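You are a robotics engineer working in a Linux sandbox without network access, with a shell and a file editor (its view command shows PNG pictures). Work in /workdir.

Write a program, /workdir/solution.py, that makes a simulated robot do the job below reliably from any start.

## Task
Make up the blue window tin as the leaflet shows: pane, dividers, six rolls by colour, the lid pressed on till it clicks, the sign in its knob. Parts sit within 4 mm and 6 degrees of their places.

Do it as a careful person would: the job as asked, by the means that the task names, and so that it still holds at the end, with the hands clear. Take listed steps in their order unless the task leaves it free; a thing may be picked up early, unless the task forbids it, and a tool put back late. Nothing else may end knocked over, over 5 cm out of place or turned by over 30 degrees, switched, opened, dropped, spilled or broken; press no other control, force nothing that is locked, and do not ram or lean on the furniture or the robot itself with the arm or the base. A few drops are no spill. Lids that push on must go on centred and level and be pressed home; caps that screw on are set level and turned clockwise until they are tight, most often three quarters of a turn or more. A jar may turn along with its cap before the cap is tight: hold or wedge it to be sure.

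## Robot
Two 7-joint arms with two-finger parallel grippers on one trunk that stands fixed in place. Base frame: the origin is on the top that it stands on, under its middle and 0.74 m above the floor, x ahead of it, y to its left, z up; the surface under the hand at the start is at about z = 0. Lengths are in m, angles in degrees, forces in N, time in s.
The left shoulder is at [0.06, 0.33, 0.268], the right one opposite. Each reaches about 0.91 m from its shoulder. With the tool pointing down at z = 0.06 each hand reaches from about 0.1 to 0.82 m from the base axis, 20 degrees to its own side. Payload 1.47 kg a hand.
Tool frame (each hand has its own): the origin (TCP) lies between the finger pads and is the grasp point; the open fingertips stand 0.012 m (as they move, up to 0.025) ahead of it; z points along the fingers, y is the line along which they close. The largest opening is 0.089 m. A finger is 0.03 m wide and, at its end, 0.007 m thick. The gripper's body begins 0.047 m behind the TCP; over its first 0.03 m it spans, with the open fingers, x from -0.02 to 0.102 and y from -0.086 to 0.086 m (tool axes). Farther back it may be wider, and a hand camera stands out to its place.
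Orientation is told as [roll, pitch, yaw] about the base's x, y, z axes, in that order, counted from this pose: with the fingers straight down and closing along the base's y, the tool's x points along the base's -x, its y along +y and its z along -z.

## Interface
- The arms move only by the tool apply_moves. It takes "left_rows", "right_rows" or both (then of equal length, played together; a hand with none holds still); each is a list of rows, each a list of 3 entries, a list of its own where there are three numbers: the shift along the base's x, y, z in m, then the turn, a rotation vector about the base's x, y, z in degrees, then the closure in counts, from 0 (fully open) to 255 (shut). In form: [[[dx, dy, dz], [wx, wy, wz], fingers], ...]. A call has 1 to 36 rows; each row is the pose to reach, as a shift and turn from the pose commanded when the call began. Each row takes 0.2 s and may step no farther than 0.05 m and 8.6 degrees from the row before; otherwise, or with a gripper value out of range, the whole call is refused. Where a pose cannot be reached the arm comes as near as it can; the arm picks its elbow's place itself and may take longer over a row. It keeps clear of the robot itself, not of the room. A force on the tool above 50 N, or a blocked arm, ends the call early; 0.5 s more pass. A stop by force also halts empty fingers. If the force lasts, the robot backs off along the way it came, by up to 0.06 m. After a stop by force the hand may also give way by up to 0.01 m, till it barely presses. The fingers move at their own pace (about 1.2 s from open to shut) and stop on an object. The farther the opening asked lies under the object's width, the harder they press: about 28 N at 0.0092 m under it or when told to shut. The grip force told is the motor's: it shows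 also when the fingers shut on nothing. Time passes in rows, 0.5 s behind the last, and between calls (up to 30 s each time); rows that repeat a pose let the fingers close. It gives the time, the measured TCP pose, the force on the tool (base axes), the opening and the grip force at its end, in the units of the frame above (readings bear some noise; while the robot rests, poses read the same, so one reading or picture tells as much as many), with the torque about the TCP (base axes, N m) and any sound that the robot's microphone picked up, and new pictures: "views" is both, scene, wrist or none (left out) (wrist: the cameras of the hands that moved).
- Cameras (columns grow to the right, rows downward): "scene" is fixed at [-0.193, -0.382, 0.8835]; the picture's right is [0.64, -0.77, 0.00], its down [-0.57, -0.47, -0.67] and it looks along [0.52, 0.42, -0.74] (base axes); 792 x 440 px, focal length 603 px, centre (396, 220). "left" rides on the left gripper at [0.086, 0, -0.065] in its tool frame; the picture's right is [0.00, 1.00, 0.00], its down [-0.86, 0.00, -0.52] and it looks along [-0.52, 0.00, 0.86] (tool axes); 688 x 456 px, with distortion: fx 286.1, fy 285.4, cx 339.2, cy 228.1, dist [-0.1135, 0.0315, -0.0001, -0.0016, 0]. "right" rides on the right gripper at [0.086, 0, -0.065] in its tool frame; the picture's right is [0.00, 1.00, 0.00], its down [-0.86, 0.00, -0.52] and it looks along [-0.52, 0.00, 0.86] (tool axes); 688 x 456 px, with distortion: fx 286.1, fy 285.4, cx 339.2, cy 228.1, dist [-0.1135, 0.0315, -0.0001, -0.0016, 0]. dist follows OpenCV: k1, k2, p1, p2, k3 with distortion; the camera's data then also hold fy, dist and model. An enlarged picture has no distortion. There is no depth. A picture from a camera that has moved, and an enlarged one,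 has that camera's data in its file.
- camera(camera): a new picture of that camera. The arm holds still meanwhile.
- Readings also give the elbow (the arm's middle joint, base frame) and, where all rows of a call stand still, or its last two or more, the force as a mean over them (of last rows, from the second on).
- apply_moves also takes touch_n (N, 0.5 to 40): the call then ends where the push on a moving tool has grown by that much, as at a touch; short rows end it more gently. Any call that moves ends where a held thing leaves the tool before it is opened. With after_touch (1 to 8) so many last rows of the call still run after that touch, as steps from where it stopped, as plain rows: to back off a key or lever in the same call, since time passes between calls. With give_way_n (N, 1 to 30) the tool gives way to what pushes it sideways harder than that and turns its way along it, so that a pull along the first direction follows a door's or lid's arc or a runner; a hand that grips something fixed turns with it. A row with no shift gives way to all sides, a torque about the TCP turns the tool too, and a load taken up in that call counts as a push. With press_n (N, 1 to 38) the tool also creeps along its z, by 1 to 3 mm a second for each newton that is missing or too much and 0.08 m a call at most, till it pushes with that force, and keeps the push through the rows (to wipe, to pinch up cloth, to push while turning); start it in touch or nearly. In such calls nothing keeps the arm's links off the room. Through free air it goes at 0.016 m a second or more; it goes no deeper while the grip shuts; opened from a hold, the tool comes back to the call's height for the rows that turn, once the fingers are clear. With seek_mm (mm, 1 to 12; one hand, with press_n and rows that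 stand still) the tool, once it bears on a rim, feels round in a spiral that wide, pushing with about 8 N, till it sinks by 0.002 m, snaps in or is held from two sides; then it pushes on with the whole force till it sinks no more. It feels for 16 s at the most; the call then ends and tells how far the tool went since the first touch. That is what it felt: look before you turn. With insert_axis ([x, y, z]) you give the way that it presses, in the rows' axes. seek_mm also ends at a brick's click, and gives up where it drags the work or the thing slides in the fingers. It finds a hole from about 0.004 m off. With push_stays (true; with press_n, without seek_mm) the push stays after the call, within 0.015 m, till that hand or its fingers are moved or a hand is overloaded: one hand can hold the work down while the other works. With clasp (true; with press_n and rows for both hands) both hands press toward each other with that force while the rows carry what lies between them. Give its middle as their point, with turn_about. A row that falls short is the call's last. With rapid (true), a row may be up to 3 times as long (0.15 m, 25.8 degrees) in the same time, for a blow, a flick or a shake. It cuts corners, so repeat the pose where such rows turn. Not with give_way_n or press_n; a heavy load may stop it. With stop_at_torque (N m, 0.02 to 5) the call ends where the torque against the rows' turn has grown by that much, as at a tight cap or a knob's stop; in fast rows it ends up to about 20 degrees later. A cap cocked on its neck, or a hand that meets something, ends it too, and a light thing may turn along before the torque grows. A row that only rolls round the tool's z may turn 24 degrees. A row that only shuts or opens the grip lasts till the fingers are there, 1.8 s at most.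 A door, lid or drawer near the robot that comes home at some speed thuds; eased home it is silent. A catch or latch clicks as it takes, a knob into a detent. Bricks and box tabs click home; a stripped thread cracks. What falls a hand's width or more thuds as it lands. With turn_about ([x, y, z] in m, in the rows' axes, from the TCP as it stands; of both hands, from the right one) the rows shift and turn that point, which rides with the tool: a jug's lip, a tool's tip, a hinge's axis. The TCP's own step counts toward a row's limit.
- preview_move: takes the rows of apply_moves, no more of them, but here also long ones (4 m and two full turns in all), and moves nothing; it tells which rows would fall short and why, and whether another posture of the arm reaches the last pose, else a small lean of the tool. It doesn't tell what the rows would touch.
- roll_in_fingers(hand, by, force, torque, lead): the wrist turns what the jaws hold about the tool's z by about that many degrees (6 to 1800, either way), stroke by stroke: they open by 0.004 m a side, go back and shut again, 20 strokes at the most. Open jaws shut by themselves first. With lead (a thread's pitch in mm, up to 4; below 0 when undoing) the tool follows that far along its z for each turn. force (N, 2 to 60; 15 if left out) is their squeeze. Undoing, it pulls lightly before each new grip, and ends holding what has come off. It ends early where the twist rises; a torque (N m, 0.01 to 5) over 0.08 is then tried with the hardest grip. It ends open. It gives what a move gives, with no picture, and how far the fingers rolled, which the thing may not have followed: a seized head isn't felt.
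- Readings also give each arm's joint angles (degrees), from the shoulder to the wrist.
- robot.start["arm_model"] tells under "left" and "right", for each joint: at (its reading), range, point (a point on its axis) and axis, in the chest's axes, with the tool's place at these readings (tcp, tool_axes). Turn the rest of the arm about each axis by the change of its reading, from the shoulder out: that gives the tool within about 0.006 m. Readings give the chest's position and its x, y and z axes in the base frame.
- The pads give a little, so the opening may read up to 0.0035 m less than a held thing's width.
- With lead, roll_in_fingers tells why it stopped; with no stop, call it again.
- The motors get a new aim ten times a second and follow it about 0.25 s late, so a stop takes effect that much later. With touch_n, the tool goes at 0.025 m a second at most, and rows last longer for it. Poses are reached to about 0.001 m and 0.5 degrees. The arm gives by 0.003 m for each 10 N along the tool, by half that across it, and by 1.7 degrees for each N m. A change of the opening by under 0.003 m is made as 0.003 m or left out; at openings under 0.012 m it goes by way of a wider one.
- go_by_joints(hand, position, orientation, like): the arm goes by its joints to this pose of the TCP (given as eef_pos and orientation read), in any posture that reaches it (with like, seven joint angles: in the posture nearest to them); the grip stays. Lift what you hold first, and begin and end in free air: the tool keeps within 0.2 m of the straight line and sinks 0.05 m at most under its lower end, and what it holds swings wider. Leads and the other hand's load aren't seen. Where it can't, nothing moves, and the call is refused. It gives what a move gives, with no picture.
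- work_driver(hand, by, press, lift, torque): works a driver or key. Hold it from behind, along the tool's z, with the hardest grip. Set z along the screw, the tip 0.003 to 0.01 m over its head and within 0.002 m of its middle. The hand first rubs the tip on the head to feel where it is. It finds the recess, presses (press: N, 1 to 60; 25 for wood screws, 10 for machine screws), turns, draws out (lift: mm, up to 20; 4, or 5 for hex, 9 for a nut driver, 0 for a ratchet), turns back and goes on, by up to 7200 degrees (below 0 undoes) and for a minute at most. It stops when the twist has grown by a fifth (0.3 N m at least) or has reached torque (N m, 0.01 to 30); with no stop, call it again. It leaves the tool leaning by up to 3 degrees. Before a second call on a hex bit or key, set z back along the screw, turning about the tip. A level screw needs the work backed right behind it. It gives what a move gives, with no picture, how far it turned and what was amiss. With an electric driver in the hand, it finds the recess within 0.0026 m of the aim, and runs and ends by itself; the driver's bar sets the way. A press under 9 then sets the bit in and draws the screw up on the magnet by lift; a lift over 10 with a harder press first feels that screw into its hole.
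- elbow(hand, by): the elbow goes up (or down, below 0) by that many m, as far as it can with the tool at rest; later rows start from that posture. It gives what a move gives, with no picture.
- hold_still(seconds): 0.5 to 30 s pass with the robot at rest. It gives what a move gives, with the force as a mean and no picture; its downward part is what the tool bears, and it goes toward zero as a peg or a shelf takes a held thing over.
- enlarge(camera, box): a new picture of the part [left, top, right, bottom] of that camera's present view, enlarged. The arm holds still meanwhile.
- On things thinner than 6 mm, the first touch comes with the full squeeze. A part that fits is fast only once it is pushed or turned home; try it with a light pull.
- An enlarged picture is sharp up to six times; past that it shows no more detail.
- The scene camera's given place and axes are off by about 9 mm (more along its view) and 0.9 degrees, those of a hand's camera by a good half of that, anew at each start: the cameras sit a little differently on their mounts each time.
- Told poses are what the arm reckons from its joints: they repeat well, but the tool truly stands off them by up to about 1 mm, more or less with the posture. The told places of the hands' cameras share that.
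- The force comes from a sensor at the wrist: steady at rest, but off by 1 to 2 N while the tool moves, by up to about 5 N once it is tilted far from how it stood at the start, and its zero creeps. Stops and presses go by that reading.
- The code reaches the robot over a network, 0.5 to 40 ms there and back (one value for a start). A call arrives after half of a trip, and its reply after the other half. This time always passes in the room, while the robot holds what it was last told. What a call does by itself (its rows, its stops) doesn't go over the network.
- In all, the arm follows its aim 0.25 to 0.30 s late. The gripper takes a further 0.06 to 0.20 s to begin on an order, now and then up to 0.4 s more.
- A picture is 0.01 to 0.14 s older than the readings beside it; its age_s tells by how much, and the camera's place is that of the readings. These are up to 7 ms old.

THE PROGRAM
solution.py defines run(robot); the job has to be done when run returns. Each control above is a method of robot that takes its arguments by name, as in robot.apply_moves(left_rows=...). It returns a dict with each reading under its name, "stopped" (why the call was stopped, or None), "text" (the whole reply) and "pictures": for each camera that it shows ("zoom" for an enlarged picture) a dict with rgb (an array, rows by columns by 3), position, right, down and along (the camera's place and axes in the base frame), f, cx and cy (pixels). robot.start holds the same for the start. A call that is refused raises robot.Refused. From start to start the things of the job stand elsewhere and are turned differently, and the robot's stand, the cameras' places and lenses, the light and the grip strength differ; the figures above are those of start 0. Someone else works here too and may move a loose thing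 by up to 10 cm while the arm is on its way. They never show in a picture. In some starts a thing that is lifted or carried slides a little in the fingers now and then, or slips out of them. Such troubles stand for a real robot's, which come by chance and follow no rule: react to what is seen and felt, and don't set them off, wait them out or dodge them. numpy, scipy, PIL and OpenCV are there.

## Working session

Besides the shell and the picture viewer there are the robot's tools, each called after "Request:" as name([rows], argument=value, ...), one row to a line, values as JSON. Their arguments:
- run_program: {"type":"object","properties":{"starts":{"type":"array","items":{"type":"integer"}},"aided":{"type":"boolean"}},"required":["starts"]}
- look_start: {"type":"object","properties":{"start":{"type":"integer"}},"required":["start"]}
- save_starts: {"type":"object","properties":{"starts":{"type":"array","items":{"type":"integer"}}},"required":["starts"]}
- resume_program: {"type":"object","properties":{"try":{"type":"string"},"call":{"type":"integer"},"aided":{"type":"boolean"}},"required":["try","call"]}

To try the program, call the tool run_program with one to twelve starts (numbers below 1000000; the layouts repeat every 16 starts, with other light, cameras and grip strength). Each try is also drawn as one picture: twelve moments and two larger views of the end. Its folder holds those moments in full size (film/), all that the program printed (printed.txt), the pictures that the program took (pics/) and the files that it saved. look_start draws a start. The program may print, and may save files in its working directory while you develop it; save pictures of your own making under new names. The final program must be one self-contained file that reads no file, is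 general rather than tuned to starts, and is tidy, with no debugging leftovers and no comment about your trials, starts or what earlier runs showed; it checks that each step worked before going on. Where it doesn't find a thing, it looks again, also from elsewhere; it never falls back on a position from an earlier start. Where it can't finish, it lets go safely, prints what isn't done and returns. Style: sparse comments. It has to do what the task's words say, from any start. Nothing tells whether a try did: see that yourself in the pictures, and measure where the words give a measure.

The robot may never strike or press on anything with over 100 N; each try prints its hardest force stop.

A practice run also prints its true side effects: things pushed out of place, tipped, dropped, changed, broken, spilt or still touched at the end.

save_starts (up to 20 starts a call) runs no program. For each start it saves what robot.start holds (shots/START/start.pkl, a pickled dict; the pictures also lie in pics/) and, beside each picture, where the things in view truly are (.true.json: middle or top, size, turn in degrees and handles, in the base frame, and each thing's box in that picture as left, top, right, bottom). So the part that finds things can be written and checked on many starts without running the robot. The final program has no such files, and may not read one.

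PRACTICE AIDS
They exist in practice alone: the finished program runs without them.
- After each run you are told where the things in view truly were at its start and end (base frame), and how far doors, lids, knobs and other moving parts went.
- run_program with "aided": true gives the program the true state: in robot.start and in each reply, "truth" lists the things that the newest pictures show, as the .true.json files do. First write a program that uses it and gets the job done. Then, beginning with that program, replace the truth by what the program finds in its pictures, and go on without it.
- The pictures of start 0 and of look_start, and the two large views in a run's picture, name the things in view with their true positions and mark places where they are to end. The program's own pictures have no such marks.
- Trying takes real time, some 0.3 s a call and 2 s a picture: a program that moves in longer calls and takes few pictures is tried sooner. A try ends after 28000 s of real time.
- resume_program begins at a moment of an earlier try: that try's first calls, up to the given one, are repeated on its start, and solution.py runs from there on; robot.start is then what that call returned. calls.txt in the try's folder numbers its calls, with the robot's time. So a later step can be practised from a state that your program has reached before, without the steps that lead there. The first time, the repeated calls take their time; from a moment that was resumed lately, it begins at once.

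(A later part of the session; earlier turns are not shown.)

```bash
cd /workdir && ls && wc -l main.py devtail.py
```

```text
build.py
cal1.npy
data.py
dev.py
devtail.py
dropbuild.sh
dropbuild2.sh
droptail.py
droptail2.py
e1.py
ed.py
fit1.npy
geo.py
lib0.py
log.txt
main.py
main_v1.py
main_v2.py
main_v3.py
main_v4.py
main_v5.py
main_v6.py
main_v7.py
main_v8.py
mont.py
moved.py
o0.txt
o1.txt
off.py
p1_vision.py
pic.py
pics
proto.py
proto2.py
proto3.py
resbuild.py
runs
see.py
shots
solution.py
start0
sumlog.py
t1.py
t10.py
t11.py
t12.py
t13.py
t14.py
t15.py
t16.py
t17.py
t18.py
t19.py
t2.py
t20.py
t21.py
t22.py
t23.py
t24.py
t25.py
t26.py
t27.py
t28.py
t29.py
t3.py
t30.py
t31.py
t32.py
t33.py
t34.py
t35.py
t36.py
t37.py
t38.py
t39.py
t4.py
t40.py
t41.py
t42.py
t43.py
t44.py
t45.py
t5.py
t6.py
t7.py
t8.py
t9.py
v
verify.py
 1440 main.py
   87 devtail.py
 1527 total
```

```bash
cd /workdir && sed -n 1,560p main.py
```

```text
"""Makes up the blue window tin: pane, dividers, six rolls, lid and sign."""
from collections import namedtuple
from contextlib import suppress
from functools import lru_cache
from itertools import product

import cv2
import numpy as np
from scipy.optimize import linear_sum_assignment
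from scipy.spatial.distance import cdist
from scipy.spatial.transform import Rotation

UP = np.array([0.0, 0.0, 1.0])
MM = 0.001
OPEN = 0.089
FLOOR = 0.004
CARRY = 0.24


def frame(x=0.0, y=0.0, z=0.0, roll=0.0, pitch=0.0, yaw=0.0):
    pose = np.eye(4)
    pose[:3, :3] = Rotation.from_euler("xyz", [roll, pitch, yaw], degrees=True).as_matrix()
    pose[:3, 3] = x, y, z
    return pose


def apply(pose, points):
    return np.asarray(points) @ pose[:3, :3].T + pose[:3, 3]


def unit(v):
    return v / (np.linalg.norm(v, axis=-1, keepdims=True) + 1e-12)


def heading(pose):
    return np.degrees(np.arctan2(pose[1, 0], pose[0, 0]))


def apart(a, b):
    return np.linalg.norm(a[:2, 3] - b[:2, 3])


def tilt_of(pose):
    return np.degrees(np.arccos(np.clip(pose[2, 2], -1, 1)))


def turn_between(a, b):
    return Rotation.from_matrix(b[:3, :3] @ a[:3, :3].T).as_rotvec(degrees=True)


def levelled(pose):
    return frame(*pose[:3, 3], yaw=heading(pose))


def at_height(pose, z):
    return frame(z=z - pose[2, 3]) @ pose


def upward(axis):
    """The most upward direction square to the axis."""
    return unit(UP - axis[2] * axis)


def axes_at(point, x, z):
    pose = frame(*point)
    pose[:3, :3] = np.transpose([x, np.cross(z, x), z])
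    return pose


inverse = np.linalg.inv
DOWN = frame(pitch=180)

# Weights of log red, green and blue that are higher on a thing than beside it.
BLUE = (-1.0, 0.0, 1.0)
BRIGHT = (0.33, 0.33, 0.33)
DARK = (-0.33, -0.33, -0.33)
TAN = (0.8, 0.2, -0.5)
TAN_ON_YELLOW = (2.5, -2.0, -0.3)
YELLOW = (0.3, 1.0, -0.7)
YELLOW_ON_TAN = (-1.0, 1.6, -0.6)
GLASS = (-3.0, 1.7, 1.5)
PINK = (0.6, -1.0, 0.4)
GREEN = (-0.5, 1.0, -0.5)
TINTS = {"white": BRIGHT, "pink": PINK, "green": GREEN}


class Boxes:
    """A thing made of boxes, each (x0, x1, y0, y1, z0, z1) in mm."""

    def __init__(self, boxes, tint, step=7, bevel=0.0, above=-np.inf):
        self.tint, self.bevel = tint, bevel * MM
        boxes = np.array(boxes, float).reshape(-1, 3, 2) * MM
        self.low, self.high = boxes.min(2), boxes.max(2)
        samples, axes = [], np.eye(3)
        for low, high in zip(self.low, self.high):
            for k, s, t in product(range(3), (-1, 1), (-1, 1)):
                if high[k] > low[k]:
                    a, b = s * axes[k - 1], t * axes[k - 2]
                    count = max(3, round((high[k] - low[k]) / (step * MM)))
                    for u in np.arange(1, count + 1) / (count + 1):
                        point = low + (high - low) * ((a + b > 0) + u * axes[k])
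                        samples.append((point, axes[k], a, b))
        self.samples = np.array([s for s in samples if s[0][2] > above * MM]).transpose(1, 0, 2)

    def outline(self, eye):
        """Points of the silhouette, with its direction and the way out of it."""
        points, along, a, b = self.samples
        sight = eye - points
        out = unit(np.cross(along, sight))
        out *= np.sign((out * (a + b)).sum(1))[:, None]
        ray = (points + 0.5 * MM * out - eye)[:, None] + 1e-12
        t = np.stack([(self.low - eye) / ray, (self.high - eye) / ray])
        backed = (t.min(0).max(2) <= t.max(0).min(2)).any(1)
        keep = ((a * sight).sum(1) * (b * sight).sum(1) < 0) & ~backed
        points = points - self.bevel * np.minimum((out * a).sum(1), (out * b).sum(1))[:, None] * out
        return points[keep], along[keep], out[keep]

    def distance(self, points):
        d = np.maximum(self.low - points[:, None], points[:, None] - self.high)
        return (np.linalg.norm(np.maximum(d, 0), axis=2) + np.minimum(d.max(2), 0)).min(1)


class Cylinder:
    """A cracker roll about its middle, with its axis along z. The crackers show inside a clear film."""
    radius, half, film = 0.0235, 0.0472, 0.0016
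    ring = np.array([(np.cos(a), np.sin(a), 0) for a in np.arange(40) * np.pi / 20])

    def __init__(self, tint):
        self.tint = tint

    def outline(self, eye):
        facing, parts = self.ring @ eye > self.radius, []
        for side in (-1, 1):
            on_end = side * eye[2] > self.half
            rim = self.ring[facing != on_end]
            parts.append((self.radius * rim + side * self.half * UP, np.cross(UP, rim), rim if on_end else side * UP + 0 * rim))
            if np.linalg.norm(eye[:2]) > 2 * self.radius:
                a = np.arctan2(eye[1], eye[0]) + side * np.arccos(self.radius / np.linalg.norm(eye[:2]))
                out = np.tile([np.cos(a), np.sin(a), 0], (20, 1))
                parts.append((self.radius * out + np.linspace(-0.045, 0.045, 20)[:, None] * UP, UP + 0 * out, out))
        return map(np.concatenate, zip(*parts))

    def distance(self, points):
        d = np.stack([np.hypot(points[:, 0], points[:, 1]) - self.radius, abs(points[:, 2]) - self.half], 1)
        return np.linalg.norm(np.maximum(d, 0), axis=1) + np.minimum(d.max(1), 0) - self.film


class RollEnd(Cylinder):
    """The rim and the hole of a roll's upper end."""

    def outline(self, eye):
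        out = np.r_[self.ring, self.ring[::2]]
        radius = np.repeat([0.0243, 0.0082], [40, 20])[:, None]
        return radius * out + 0.0468 * UP, np.cross(UP, out), out


def face(length, width, z, tint, step=7):
    return Boxes([(-length / 2, length / 2, -width / 2, width / 2, z, z)], tint, step)


def mirrored(*boxes):
    return [(side * x0, side * x1, *rest) for x0, x1, *rest in boxes for side in (-1, 1)]


WALLS = [(-111.5, 111.5, 73.5, 76.5, 0, 90), (-114.7, 114.7, 76.5, 79.7, 74.5, 78),
         *mirrored((108.5, 111.5, -76.5, 76.5, 0, 90), (111.5, 114.7, -76.5, 76.5, 74.5, 78),
                   (77.3, 111.5, -76.5, -73.5, 0, 90), (78, 92, -73.5, -65.7, 0, 86))]
TIN = Boxes([(-111.5, 111.5, -76.5, 76.5, 0, 20), *WALLS], BLUE, bevel=0.9)
CLOSED_TIN = Boxes([(-111.5, 111.5, -76.5, 76.5, 0, 80), (-115, 115, -80, 80, 78.5, 110)], BLUE, bevel=0.9)
ROLL_END = RollEnd(None)


def fingertips(width):
    return 0.025 - 0.013 * (width / 0.089) ** 2.3


def finger(width, side):
    """Points on the hull of one finger and its links, in the tool frame; the first six are on its end."""
    tip = fingertips(width)
    knots = np.array([(-0.077, 0.02, 0.045), (-0.047, 0.02, 0.042), (-0.02, 0.016, 0.018), (tip - 0.01, 0.015, 0.013), (tip, 0.015, 0.007)])
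    levels = np.transpose([np.interp(np.linspace(tip, -0.077, 11), knots[:, 0], values) for values in knots.T])
    return np.array([(x, side * (width / 2 + y), z) for z, half, thick in levels for x in (-half, 0, half) for y in (0, thick)])


class View:
    """One picture. The mount is its camera's error (m, degrees), shared with the hand that refines it."""

    def __init__(self, picture, mount, tool, width):
        self.picture, self.mount, self.cache = picture, mount, {}
        self.told = np.eye(4)
        self.told[:3, :3] = Rotation.from_matrix(np.array([picture[k] for k in ("right", "down", "along")]).T).as_matrix()
        self.told[:3, 3] = picture["position"]
        self.log = np.log(picture["rgb"].astype(np.float32) + 15)
        self.free = np.ones(self.log.shape[:2], np.uint8)
        for side in (-1, 1):
            hull = finger(width, side)
            hull = apply(tool, hull[hull[:, 2] > -0.05])
            hull = cv2.convexHull(self.project(hull).clip(-5000, 5000).astype(np.int32))
            cv2.fillConvexPoly(self.free, hull, 0)
        self.free[[0, 1, -2, -1]] = self.free[:, [0, 1, -2, -1]] = 0

    def camera(self, change=0):
        return self.told @ frame(*(self.mount + change))

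    def project(self, points, change=0):
        p = self.picture
        v = apply(inverse(self.camera(change)), points)
        depth = np.maximum(v[..., 2], 0.5 * np.hypot(v[..., 0], v[..., 1]) + 1e-6)
        x, y = v[..., 0] / depth, v[..., 1] / depth
        k1, k2, p1, p2, k3 = p.get("dist", np.zeros(5))
        r = x * x + y * y
        x, y = x * k + 2 * p1 * x * y + p2 * (r + 2 * x * x), y * k + p1 * (r + 2 * y * y) + 2 * p2 * x * y
        return np.stack([p["cx"] + p["f"] * x, p["cy"] + p.get("fy", p["f"]) * y], -1).astype(np.float32) - 0.5

    def sees(self, uv):
        return sample(self.free, uv, cv2.INTER_NEAREST, cv2.BORDER_CONSTANT) > 0

    def edges(self, tint, blur):
        key = tint, round(float(blur) * 2) / 2
        if key not in self.cache:
            self.cache = {old: field for old, field in self.cache.items() if old[0] == tint}
            self.cache[key] = edge_field(self.log, tint, max(key[1], 0.8))
        return self.cache[key]

    def outline(self, shape, pose):
        """The shape's visible outline: its points, their pixels and the normals in the picture."""
        points, along, out = shape.outline((inverse(pose) @ self.camera())[:3, 3])
        uv, ahead, outside = self.project(apply(pose, [points, points + MM * along, points + MM * out]))
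        normal = unit(ahead - uv)[:, ::-1] * np.float32([1, -1])
        normal *= np.sign((normal * (outside - uv)).sum(1))[:, None]
        seen = self.sees(uv)
        return points[seen], uv[seen], normal[seen]

    def flow(self, points, pose, with_mount=False):
        """How the pixels shift with the pose's six values (and with the mount's)."""
        steps = np.diag([MM, MM, MM, 0.3, 0.3, 0.3])
        moved = [self.project(apply(pose @ frame(*s), points)) for s in steps]
        if with_mount:
            moved += [self.project(apply(pose, points), s) for s in steps]
        size = np.resize(steps.sum(0), len(moved))
        return (np.array(moved) - self.project(apply(pose, points))) / size[:, None, None]


def sample(image, uv, mode=cv2.INTER_LINEAR, border=cv2.BORDER_REPLICATE):
    if not uv.size:
        return np.zeros(uv.shape[:-1] + image.shape[2:], image.dtype)
    grid = uv.astype(np.float32).reshape(-1, uv.shape[-2], 2)
    return cv2.remap(image, grid, None, mode, borderMode=border).reshape(uv.shape[:-1] + image.shape[2:])


def edge_field(log, tint, blur, knee=0.12):
    """Edge vectors of length below one: downhill in the tint, or at doubled angles if there is none."""
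    weights = np.float32([tint] if tint else [BRIGHT, BLUE, PINK])
    smooth = cv2.GaussianBlur(log @ weights.T, (0, 0), blur).reshape(*log.shape[:2], -1)
    dy, dx = np.gradient(smooth, axis=(0, 1))
    g = -(dx + 1j * dy) * np.float32(2.5 * np.hypot(blur, 1))
    g = g[..., 0] / (abs(g[..., 0]) + 2 * knee) if tint else (g * g).sum(2) / ((abs(g) ** 2).sum(2) + knee ** 2)
    return np.dstack([g.real, g.imag]).astype(np.float32)


def directions(normal, tint):
    x, y = normal.T
    return normal if tint else np.stack([x * x - y * y, 2 * x * y], 1)


def search(views, shape, pose, spread, rounds=4, tries=1500):
    """The pose within the spread (m, degrees) whose outline lies best on edges."""
    spread, random = np.array(spread, float), np.random.default_rng(0)
    for _ in range(rounds):
        steps = random.uniform(-1, 1, (tries, 6)) * spread
        steps[0], score = 0, np.zeros(tries)
        for view in views:
            points, uv, normal = view.outline(shape, pose)
            if len(points):
                shift = np.tensordot(steps, view.flow(points, pose), 1)
                field = view.edges(shape.tint, min(np.abs(shift[:50]).mean() / 4, 3))
                found = sample(field, uv + shift, cv2.INTER_NEAREST, cv2.BORDER_CONSTANT)
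                score += found.reshape(tries, -1) @ directions(normal, shape.tint).ravel()
        pose = pose @ frame(*steps[score.argmax()])
        spread = spread * 0.45
    return pose


def match(view, shape, pose, window):
    """For each point of the outline: the offset of the edge nearby, in pixels, and its strength."""
    points, uv, normal = view.outline(shape, pose)
    offsets = np.arange(-window - 1, window + 1.1, 0.5)
    line = uv[:, None] + offsets[:, None] * normal[:, None]
    profile = (sample(view.edges(shape.tint, 1), line) * directions(normal, shape.tint)[:, None]).sum(2) * view.sees(line)
    peak = (profile[:, 1:-1] > profile[:, :-2]) & (profile[:, 1:-1] >= profile[:, 2:])
    best = (peak * profile[:, 1:-1] * np.exp(-0.5 * (offsets[1:-1] / window) ** 2)).argmax(1)
    rows = np.arange(len(points))
    a, b, c = (profile[rows, best + k] for k in range(3))
    offset = offsets[best + 1] + 0.25 * (a - c) / np.minimum(a - 2 * b + c, -1e-6) * peak[rows, best]
    return points, normal, offset, np.maximum(b, 0) * peak[rows, best]


def refine(views, shape, pose, spread, windows=(4, 3, 2, 2), mount=None):
    """Least squares on the outline's edges; given the views' mount, that is refined as well."""
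    scale = np.array(spread, float) if mount is None else np.r_[spread, [5 * MM] * 3, [0.6] * 3]
    for window in windows:
        slopes, offsets, strengths = [], [], []
        for view in views:
            points, normal, offset, strength = match(view, shape, pose, window)
            slopes.append((view.flow(points, pose, mount is not None) * normal).sum(2).T * scale)
            offsets.append(offset)
            strengths.append(strength)
        slope, offset, strength = map(np.concatenate, (slopes, offsets, strengths))
        prior = np.zeros(len(scale)) if mount is None else np.r_[np.zeros(6), mount / scale[6:]]
        step = np.zeros(len(scale))
        for width in np.geomspace(window, window / 3, 5):
            weighted = slope.T * strength ** 2 / (1 + ((offset - slope @ step) / width) ** 2) ** 2
            step = np.linalg.solve(weighted @ slope + 2 * np.eye(len(scale)), weighted @ offset - 2 * prior)
        pose = pose @ frame(*(step * scale)[:6])
        if mount is not None:
            mount += (step * scale)[6:]
    return pose


def support(views, shape, pose, window=2):
    """The share of the visible outline that lies on edges."""
    hits = []
    for view in views:
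        _, _, offset, strength = match(view, shape, pose, window)
        hits += list(np.clip(strength / 0.4, 0, 1) * (abs(offset) < 0.75 * window))
    return sum(hits) / max(len(hits), 20)


def fit(views, shape, pose, spread):
    pose = refine(views, shape, search(views, shape, pose, spread), spread)
    return pose, support(views, shape, pose)


CELL = 0.003
GRID = np.stack(np.meshgrid(np.arange(0.03, 0.8, CELL), np.arange(-0.69, 0.75, CELL), 0), -1)[:, :, 0]


def edges_from_above(views, level, tint, blur):
    """The mean edge field of the views, laid on the grid at that height."""
    field, seen = 0, 0
    for view in views:
        uv = view.project(GRID + level * UP)
        free = cv2.erode(view.sees(uv).astype(np.float32), np.ones((5, 5)))[..., None]
        field += edge_field(sample(cv2.blur(view.log, (2, 2)), uv), tint, blur) * free
        seen += free
    return field / np.maximum(seen, 2)


def sweep(views, shape, rest, level, turns, count, avoid=(), blur=1.5, near=None, spacing=0.035):
    """Likely places on the table of a shape in that resting pose, by its outline at one level; best first."""
    points, _, out = shape.outline(apply(inverse(rest), 10 * UP))
    points, out = apply(rest, points), out @ rest[:3, :3].T
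    points, out = (a[abs(points[:, 2] - level) < 0.03] for a in (points, out))
    field = edges_from_above(views, level, shape.tint, blur)
    reach = int(np.linalg.norm(points[:, :2], axis=1).max() / CELL) + 2
    scores = []
    for turn in turns:
        kernel = np.zeros((2 * reach + 1, 2 * reach + 1, 2), np.float32)
        columns, rows = (np.round(apply(frame(yaw=turn), points)[:, :2] / CELL).astype(int) + reach).T
        np.add.at(kernel, (rows, columns), directions(unit(apply(frame(yaw=turn), out)[:, :2]), shape.tint) / len(points))
        scores.append(sum(cv2.filter2D(field[..., k], -1, kernel[..., k], borderType=cv2.BORDER_CONSTANT) for k in (0, 1)))
    best, score, found = np.argmax(scores, 0), np.max(scores, 0), []
    for thing in avoid:
        score[thing.distance(GRID.reshape(-1, 3) + 0.02 * UP).reshape(score.shape) < 0.018] = -1
    if near is not None:
        score *= np.clip(1.5 - np.linalg.norm(GRID[..., :2] - near[:2, 3], axis=2) / 0.2, 0.3, 1)
    for _ in range(count):
        at = np.unravel_index(score.argmax(), score.shape)
        found.append(frame(*GRID[at], yaw=turns[best[at]]) @ rest)
        score[np.linalg.norm(GRID - GRID[at], axis=2) < spacing] = -1
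    return found


def best_fit(views, shape, guesses, spread):
    return max((fit(views, shape, pose, spread) for pose in guesses), key=lambda found: found[1], default=(None, 0))


def colour_of(views, pose):
    ring, values = Cylinder.ring[::4], []
    for view in views:
        eye = (inverse(pose) @ view.camera())[:3, 3]
        if abs(unit(eye)[2]) > 0.7:
            points = 0.017 * ring + np.sign(eye[2]) * Cylinder.half * UP
        else:
            points = Cylinder.radius * unit(eye * [1, 1, 0]) + np.r_[-0.04:-0.015:5j, 0.015:0.04:5j][:, None] * UP
        uv = view.project(apply(pose, points))
        values += list(sample(view.log, uv)[view.sees(uv)] @ GREEN)
    green = np.median(values or [0])
    return "green" if green > 0.22 else "pink" if green < -0.22 else "white"


def crinkles(view, pose):
    """How rough a roll's end is along its radii: the open end is crinkled, the folded one smooth."""
    points = np.arange(0.005, 0.0215, MM)[:, None, None] * Cylinder.ring + Cylinder.half * UP
    shade = sample(cv2.GaussianBlur(view.log @ np.float32(BRIGHT), (0, 0), 1.5), view.project(apply(pose, points)))
    return np.median(abs(np.diff(shade, axis=0)))


def upside_down(views, plate, pose):
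    """Whether a plate's slots or print show at the mirrored places instead of their own."""
    def contrast(view, place):
        rows = plate.marks[:, None] * UP + np.linspace(-0.45, 0.45, 15)[:, None] * [plate.length, 0, 0]
        marks, rows = (sample(view.log, view.project(apply(place, points))) for points in (plate.marks, rows))
        return abs(marks - np.median(rows, 1)).sum()

    return sum(contrast(view, pose @ plate.flip) - contrast(view, pose) for view in views) > 0


class Trouble(Exception):
    """A step did not go as it should."""


class Unreachable(Trouble):
    """The arm did not get to a pose."""


class Thing:
    def __init__(self, name, shape, body=None, pose=None):
        self.name, self.shape, self.body, self.pose = name, shape, body or shape, pose

    def distance(self, points):
        return self.body.distance(apply(inverse(self.pose), points))


Grip = namedtuple("Grip", "width opening squeeze release")
Plan = namedtuple("Plan", "cost hand grip grasp hold")
SLOPES = [frame(), *(frame(**{axis: angle}) for axis in ("roll", "pitch") for angle in (20, -20, 40, -40))]


class Part(Thing):
    """A thing that goes into the tin. Its seat is its pose in the tin's frame."""
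    turns, tilts, raises, foot, patience = (0, 180), (0, 15, -15, 25, -25, 35, -35, 45, -45), (0,), 0.0, 3
    placed, tries, lying, inverted, lost_at, doubted, trail = False, 0, False, False, None, None, ()

    def set_pose(self, pose, inside=False):
        self.pose = pose

    def measure(self, views):
        return fit(views, self.shape, self.pose, self.spread)

    def lose(self, near):
        self.pose = None
        if self.lost_at is None:
            self.lost_at = near

    def hold(self, tilt=0):
        """The tool's pose in the part's frame, leaning about the line along which the fingers close."""
        tip, sin, cos = fingertips(self.grip.width), np.sin(np.radians(tilt)), np.cos(np.radians(tilt))
        z = self.top - self.depth + tip * cos + 0.011 * abs(sin)
        return frame(x=(tip - 0.008) * sin, z=z) @ DOWN @ frame(pitch=tilt)


class Plate(Part):
    """A flat part; its origin is the middle of its lower edge. The marks (x, z in mm) tell its top from its foot."""
    grip, depth = Grip(0.003, 0.022, 0.0, 0.016), 0.02

    def __init__(self, name, length, height, tints, seat, marks=()):
        box, (fallen, slotted, seated) = [(-length / 2, length / 2, -1.5, 1.5, 0, height)], tints
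        super().__init__(name, Boxes(box, fallen, step=4))
        self.face, self.upper = face(length, height, 0, fallen), Boxes(box, fallen, step=4, above=16)
        self.in_slot = Boxes(box, slotted, step=4, above=16)
        self.stub = Boxes([(-12, 12, -1.5, 1.5, 0, height)], slotted, step=2, above=height - 1)
        self.edge = Boxes(box, seated, step=4, above=height - 1)
        self.length, self.top, self.size, self.seat = length * MM, height * MM, length / 2 * MM + 0.02, seat
        self.marks = np.array([(x, 0, z) for x, z in marks]).reshape(-1, 3) * MM
        self.centre, self.flip = self.top / 2 * UP, frame(z=self.top, roll=180)
        self.core = np.array(list(product(np.linspace(-0.5, 0.5, 5) * self.length, [0], (0, self.top / 2, self.top))))

    def set_pose(self, pose, inside=False):
        self.inverted = tilt_of(pose) > 122 and len(self.marks) > 0
        self.pose = pose @ self.flip if tilt_of(pose) > 122 else pose
        self.lying, leaning = tilt_of(self.pose) > 58, tilt_of(pose) > 15
        self.depth = 0.012 if leaning else 0.02
        self.shape = self.edge if inside else self.body if leaning else self.in_slot
        self.spread = [0, 0.003, 0.004, 0, 1.5, 1] if inside else [0.01, 0.005, 0.004, *((8, 3, 5) if leaning else (3, 2, 2))]

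    def misfit(self, views, pose):
        """How plainly the upper edge stops short of its ends or runs on past them, as another plate's would."""
        within, beyond = ([support(views, self.stub, pose @ frame(side * (self.length / 2 + x))) for side in (-1, 1)]
                          for x in (-0.017, 0.017))
        return 1.5 * (max(0.35 - min(within), 0) + max(max(beyond) - 0.35, 0))

    def fit_in_slot(self, views, slot):
        pose, score = best_fit(views, self.in_slot, [slot @ frame(x) for x in (-0.025, 0.025)], [0.03, 0.003, 0, 0, 0, 1])
        return pose, score - self.misfit(views, pose)

    def measure(self, views):
        pose, score = super().measure(views)
        if self.shape is self.in_slot:
            return pose, score - self.misfit(views, pose)
        if self.shape is self.body:
            # Its lower edge may be hidden.
            high = (pose if tilt_of(pose) < 90 else pose @ self.flip) @ frame(z=self.top)
            guesses = [high @ frame(roll=roll) @ frame(z=-self.top) for roll in range(-24, 25, 8)]
            other, other_score = best_fit(views, self.upper, guesses, [0.003, 0.003, 0.003, 4, 1, 1])
            if other_score > support(views, self.upper, guesses[3]) + 0.05:
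                pose, score = other, other_score
            self.set_pose(pose @ self.flip if upside_down(views, self, pose) else pose)
            return self.pose, score
        return pose, score

    def guesses(self, places):
        """Poses in which it may have come to rest, each with the shape and the spread to fit."""
        for level in (0.004, 0.04, 0.1):
            for flat, slope in product(places(self.face, frame(z=level), level, range(0, 180, 5)), SLOPES):
                yield self.body, flat @ slope @ frame(roll=90) @ frame(*-self.centre), [0.008, 0.015, 0.008, 12, 3, 10]
        for foot in (0.002, 0.02):
            for pose in places(self.edge, frame(z=foot), foot + self.top, range(0, 180, 2), blur=1, alone=True):
                yield self.upper, pose, [0.008, 0.008, 0.008, 12, 3, 3]

    def bed(self):
        """The frame of the lying plate's upper face, with x along it."""
        normal = self.pose[:3, 1] * np.sign(self.pose[2, 1])
        return axes_at(apply(self.pose, self.centre) + 0.0015 * normal, self.pose[:3, 0], normal)

    def side_grasps(self):
        """Ways to pinch it by two edges where it lies: a penalty, the grip and the tool's pose."""
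        end = self.length / 2 - 0.015
        pinches = [(self.top, turn, shift, pitch) for turn in (0, 180) for shift in {min(end, 0.048), end} for pitch in range(-15, 46, 15)]
        if self.length < OPEN - 0.01:
            pinches += [(self.length, 90, shift, pitch) for shift in (0, -0.012, 0.012) for pitch in range(-60, 61, 15)]
        for (span, turn, shift, pitch), lean, bite, half in product(pinches, (0, -3, 3, -10, 10, -19, 19), (12, 6, 3, 1.5), (0, 180)):
            depth = bite * MM + span / 2 * abs(np.sin(np.radians(lean))) - 0.015 * abs(np.sin(np.radians(pitch)))
            tips = self.bed() @ frame(yaw=turn) @ frame(x=shift, z=-depth, roll=lean) @ frame(pitch=pitch) @ frame(yaw=half) @ DOWN
            wide = min(span + 0.009, OPEN)
            penalty = 12 / bite + (lean / 12) ** 2 + abs(pitch) / 8 + 40 * abs(shift)
            yield penalty, Grip(span, wide, span - 0.009, wide), tips @ frame(z=-fingertips(span))

    def nudges(self):
        """Ways to move it where it lies: its shift, the fingertips' place, and the radius at which they roll it."""
        for turn, aside in product(range(0, 360, 90), (0, -0.012, 0.012, -0.022, 0.022)):
            edge = self.bed() @ frame(yaw=turn) @ frame(-(self.top if turn % 180 else self.length) / 2, aside, -0.004)
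            way = 0.04 * levelled(edge)[:3, 0]
            yield way, edge[:3, 3] - way / 2, 0


class Sign(Plate):
    def __init__(self):
        super().__init__("sign", 70, 55, (YELLOW, YELLOW_ON_TAN, YELLOW), frame(z=0.1235), product(range(-20, 21, 2), range(40, 50, 2)))

    def set_pose(self, pose, inside=False):
        super().set_pose(pose)
        if inside:
            self.shape = self.upper

    def guesses(self, places):
        for (shape, pose, spread), turn in product(super().guesses(places), (0, 90)):
            yield shape, pose @ frame(*self.centre, pitch=turn) @ frame(*-self.centre), spread


class Roll(Part):
    grip, depth, core = Grip(0.05, 0.064, 0.04, 0.053), 0.019, np.linspace(-0.03, 0.03, 5)[:, None] * UP
    top, foot, centre, turns, raises, patience = 0.049, 0.049, np.zeros(3), range(0, 360, 20), (0, 0.009), 7

    def __init__(self, colour, x, y):
        super().__init__(colour + " roll", ROLL_END, Cylinder(TINTS[colour]))
        self.colour, self.seat = colour, frame(x, y, FLOOR + self.foot, yaw=90)

    def set_pose(self, pose, inside=False):
```

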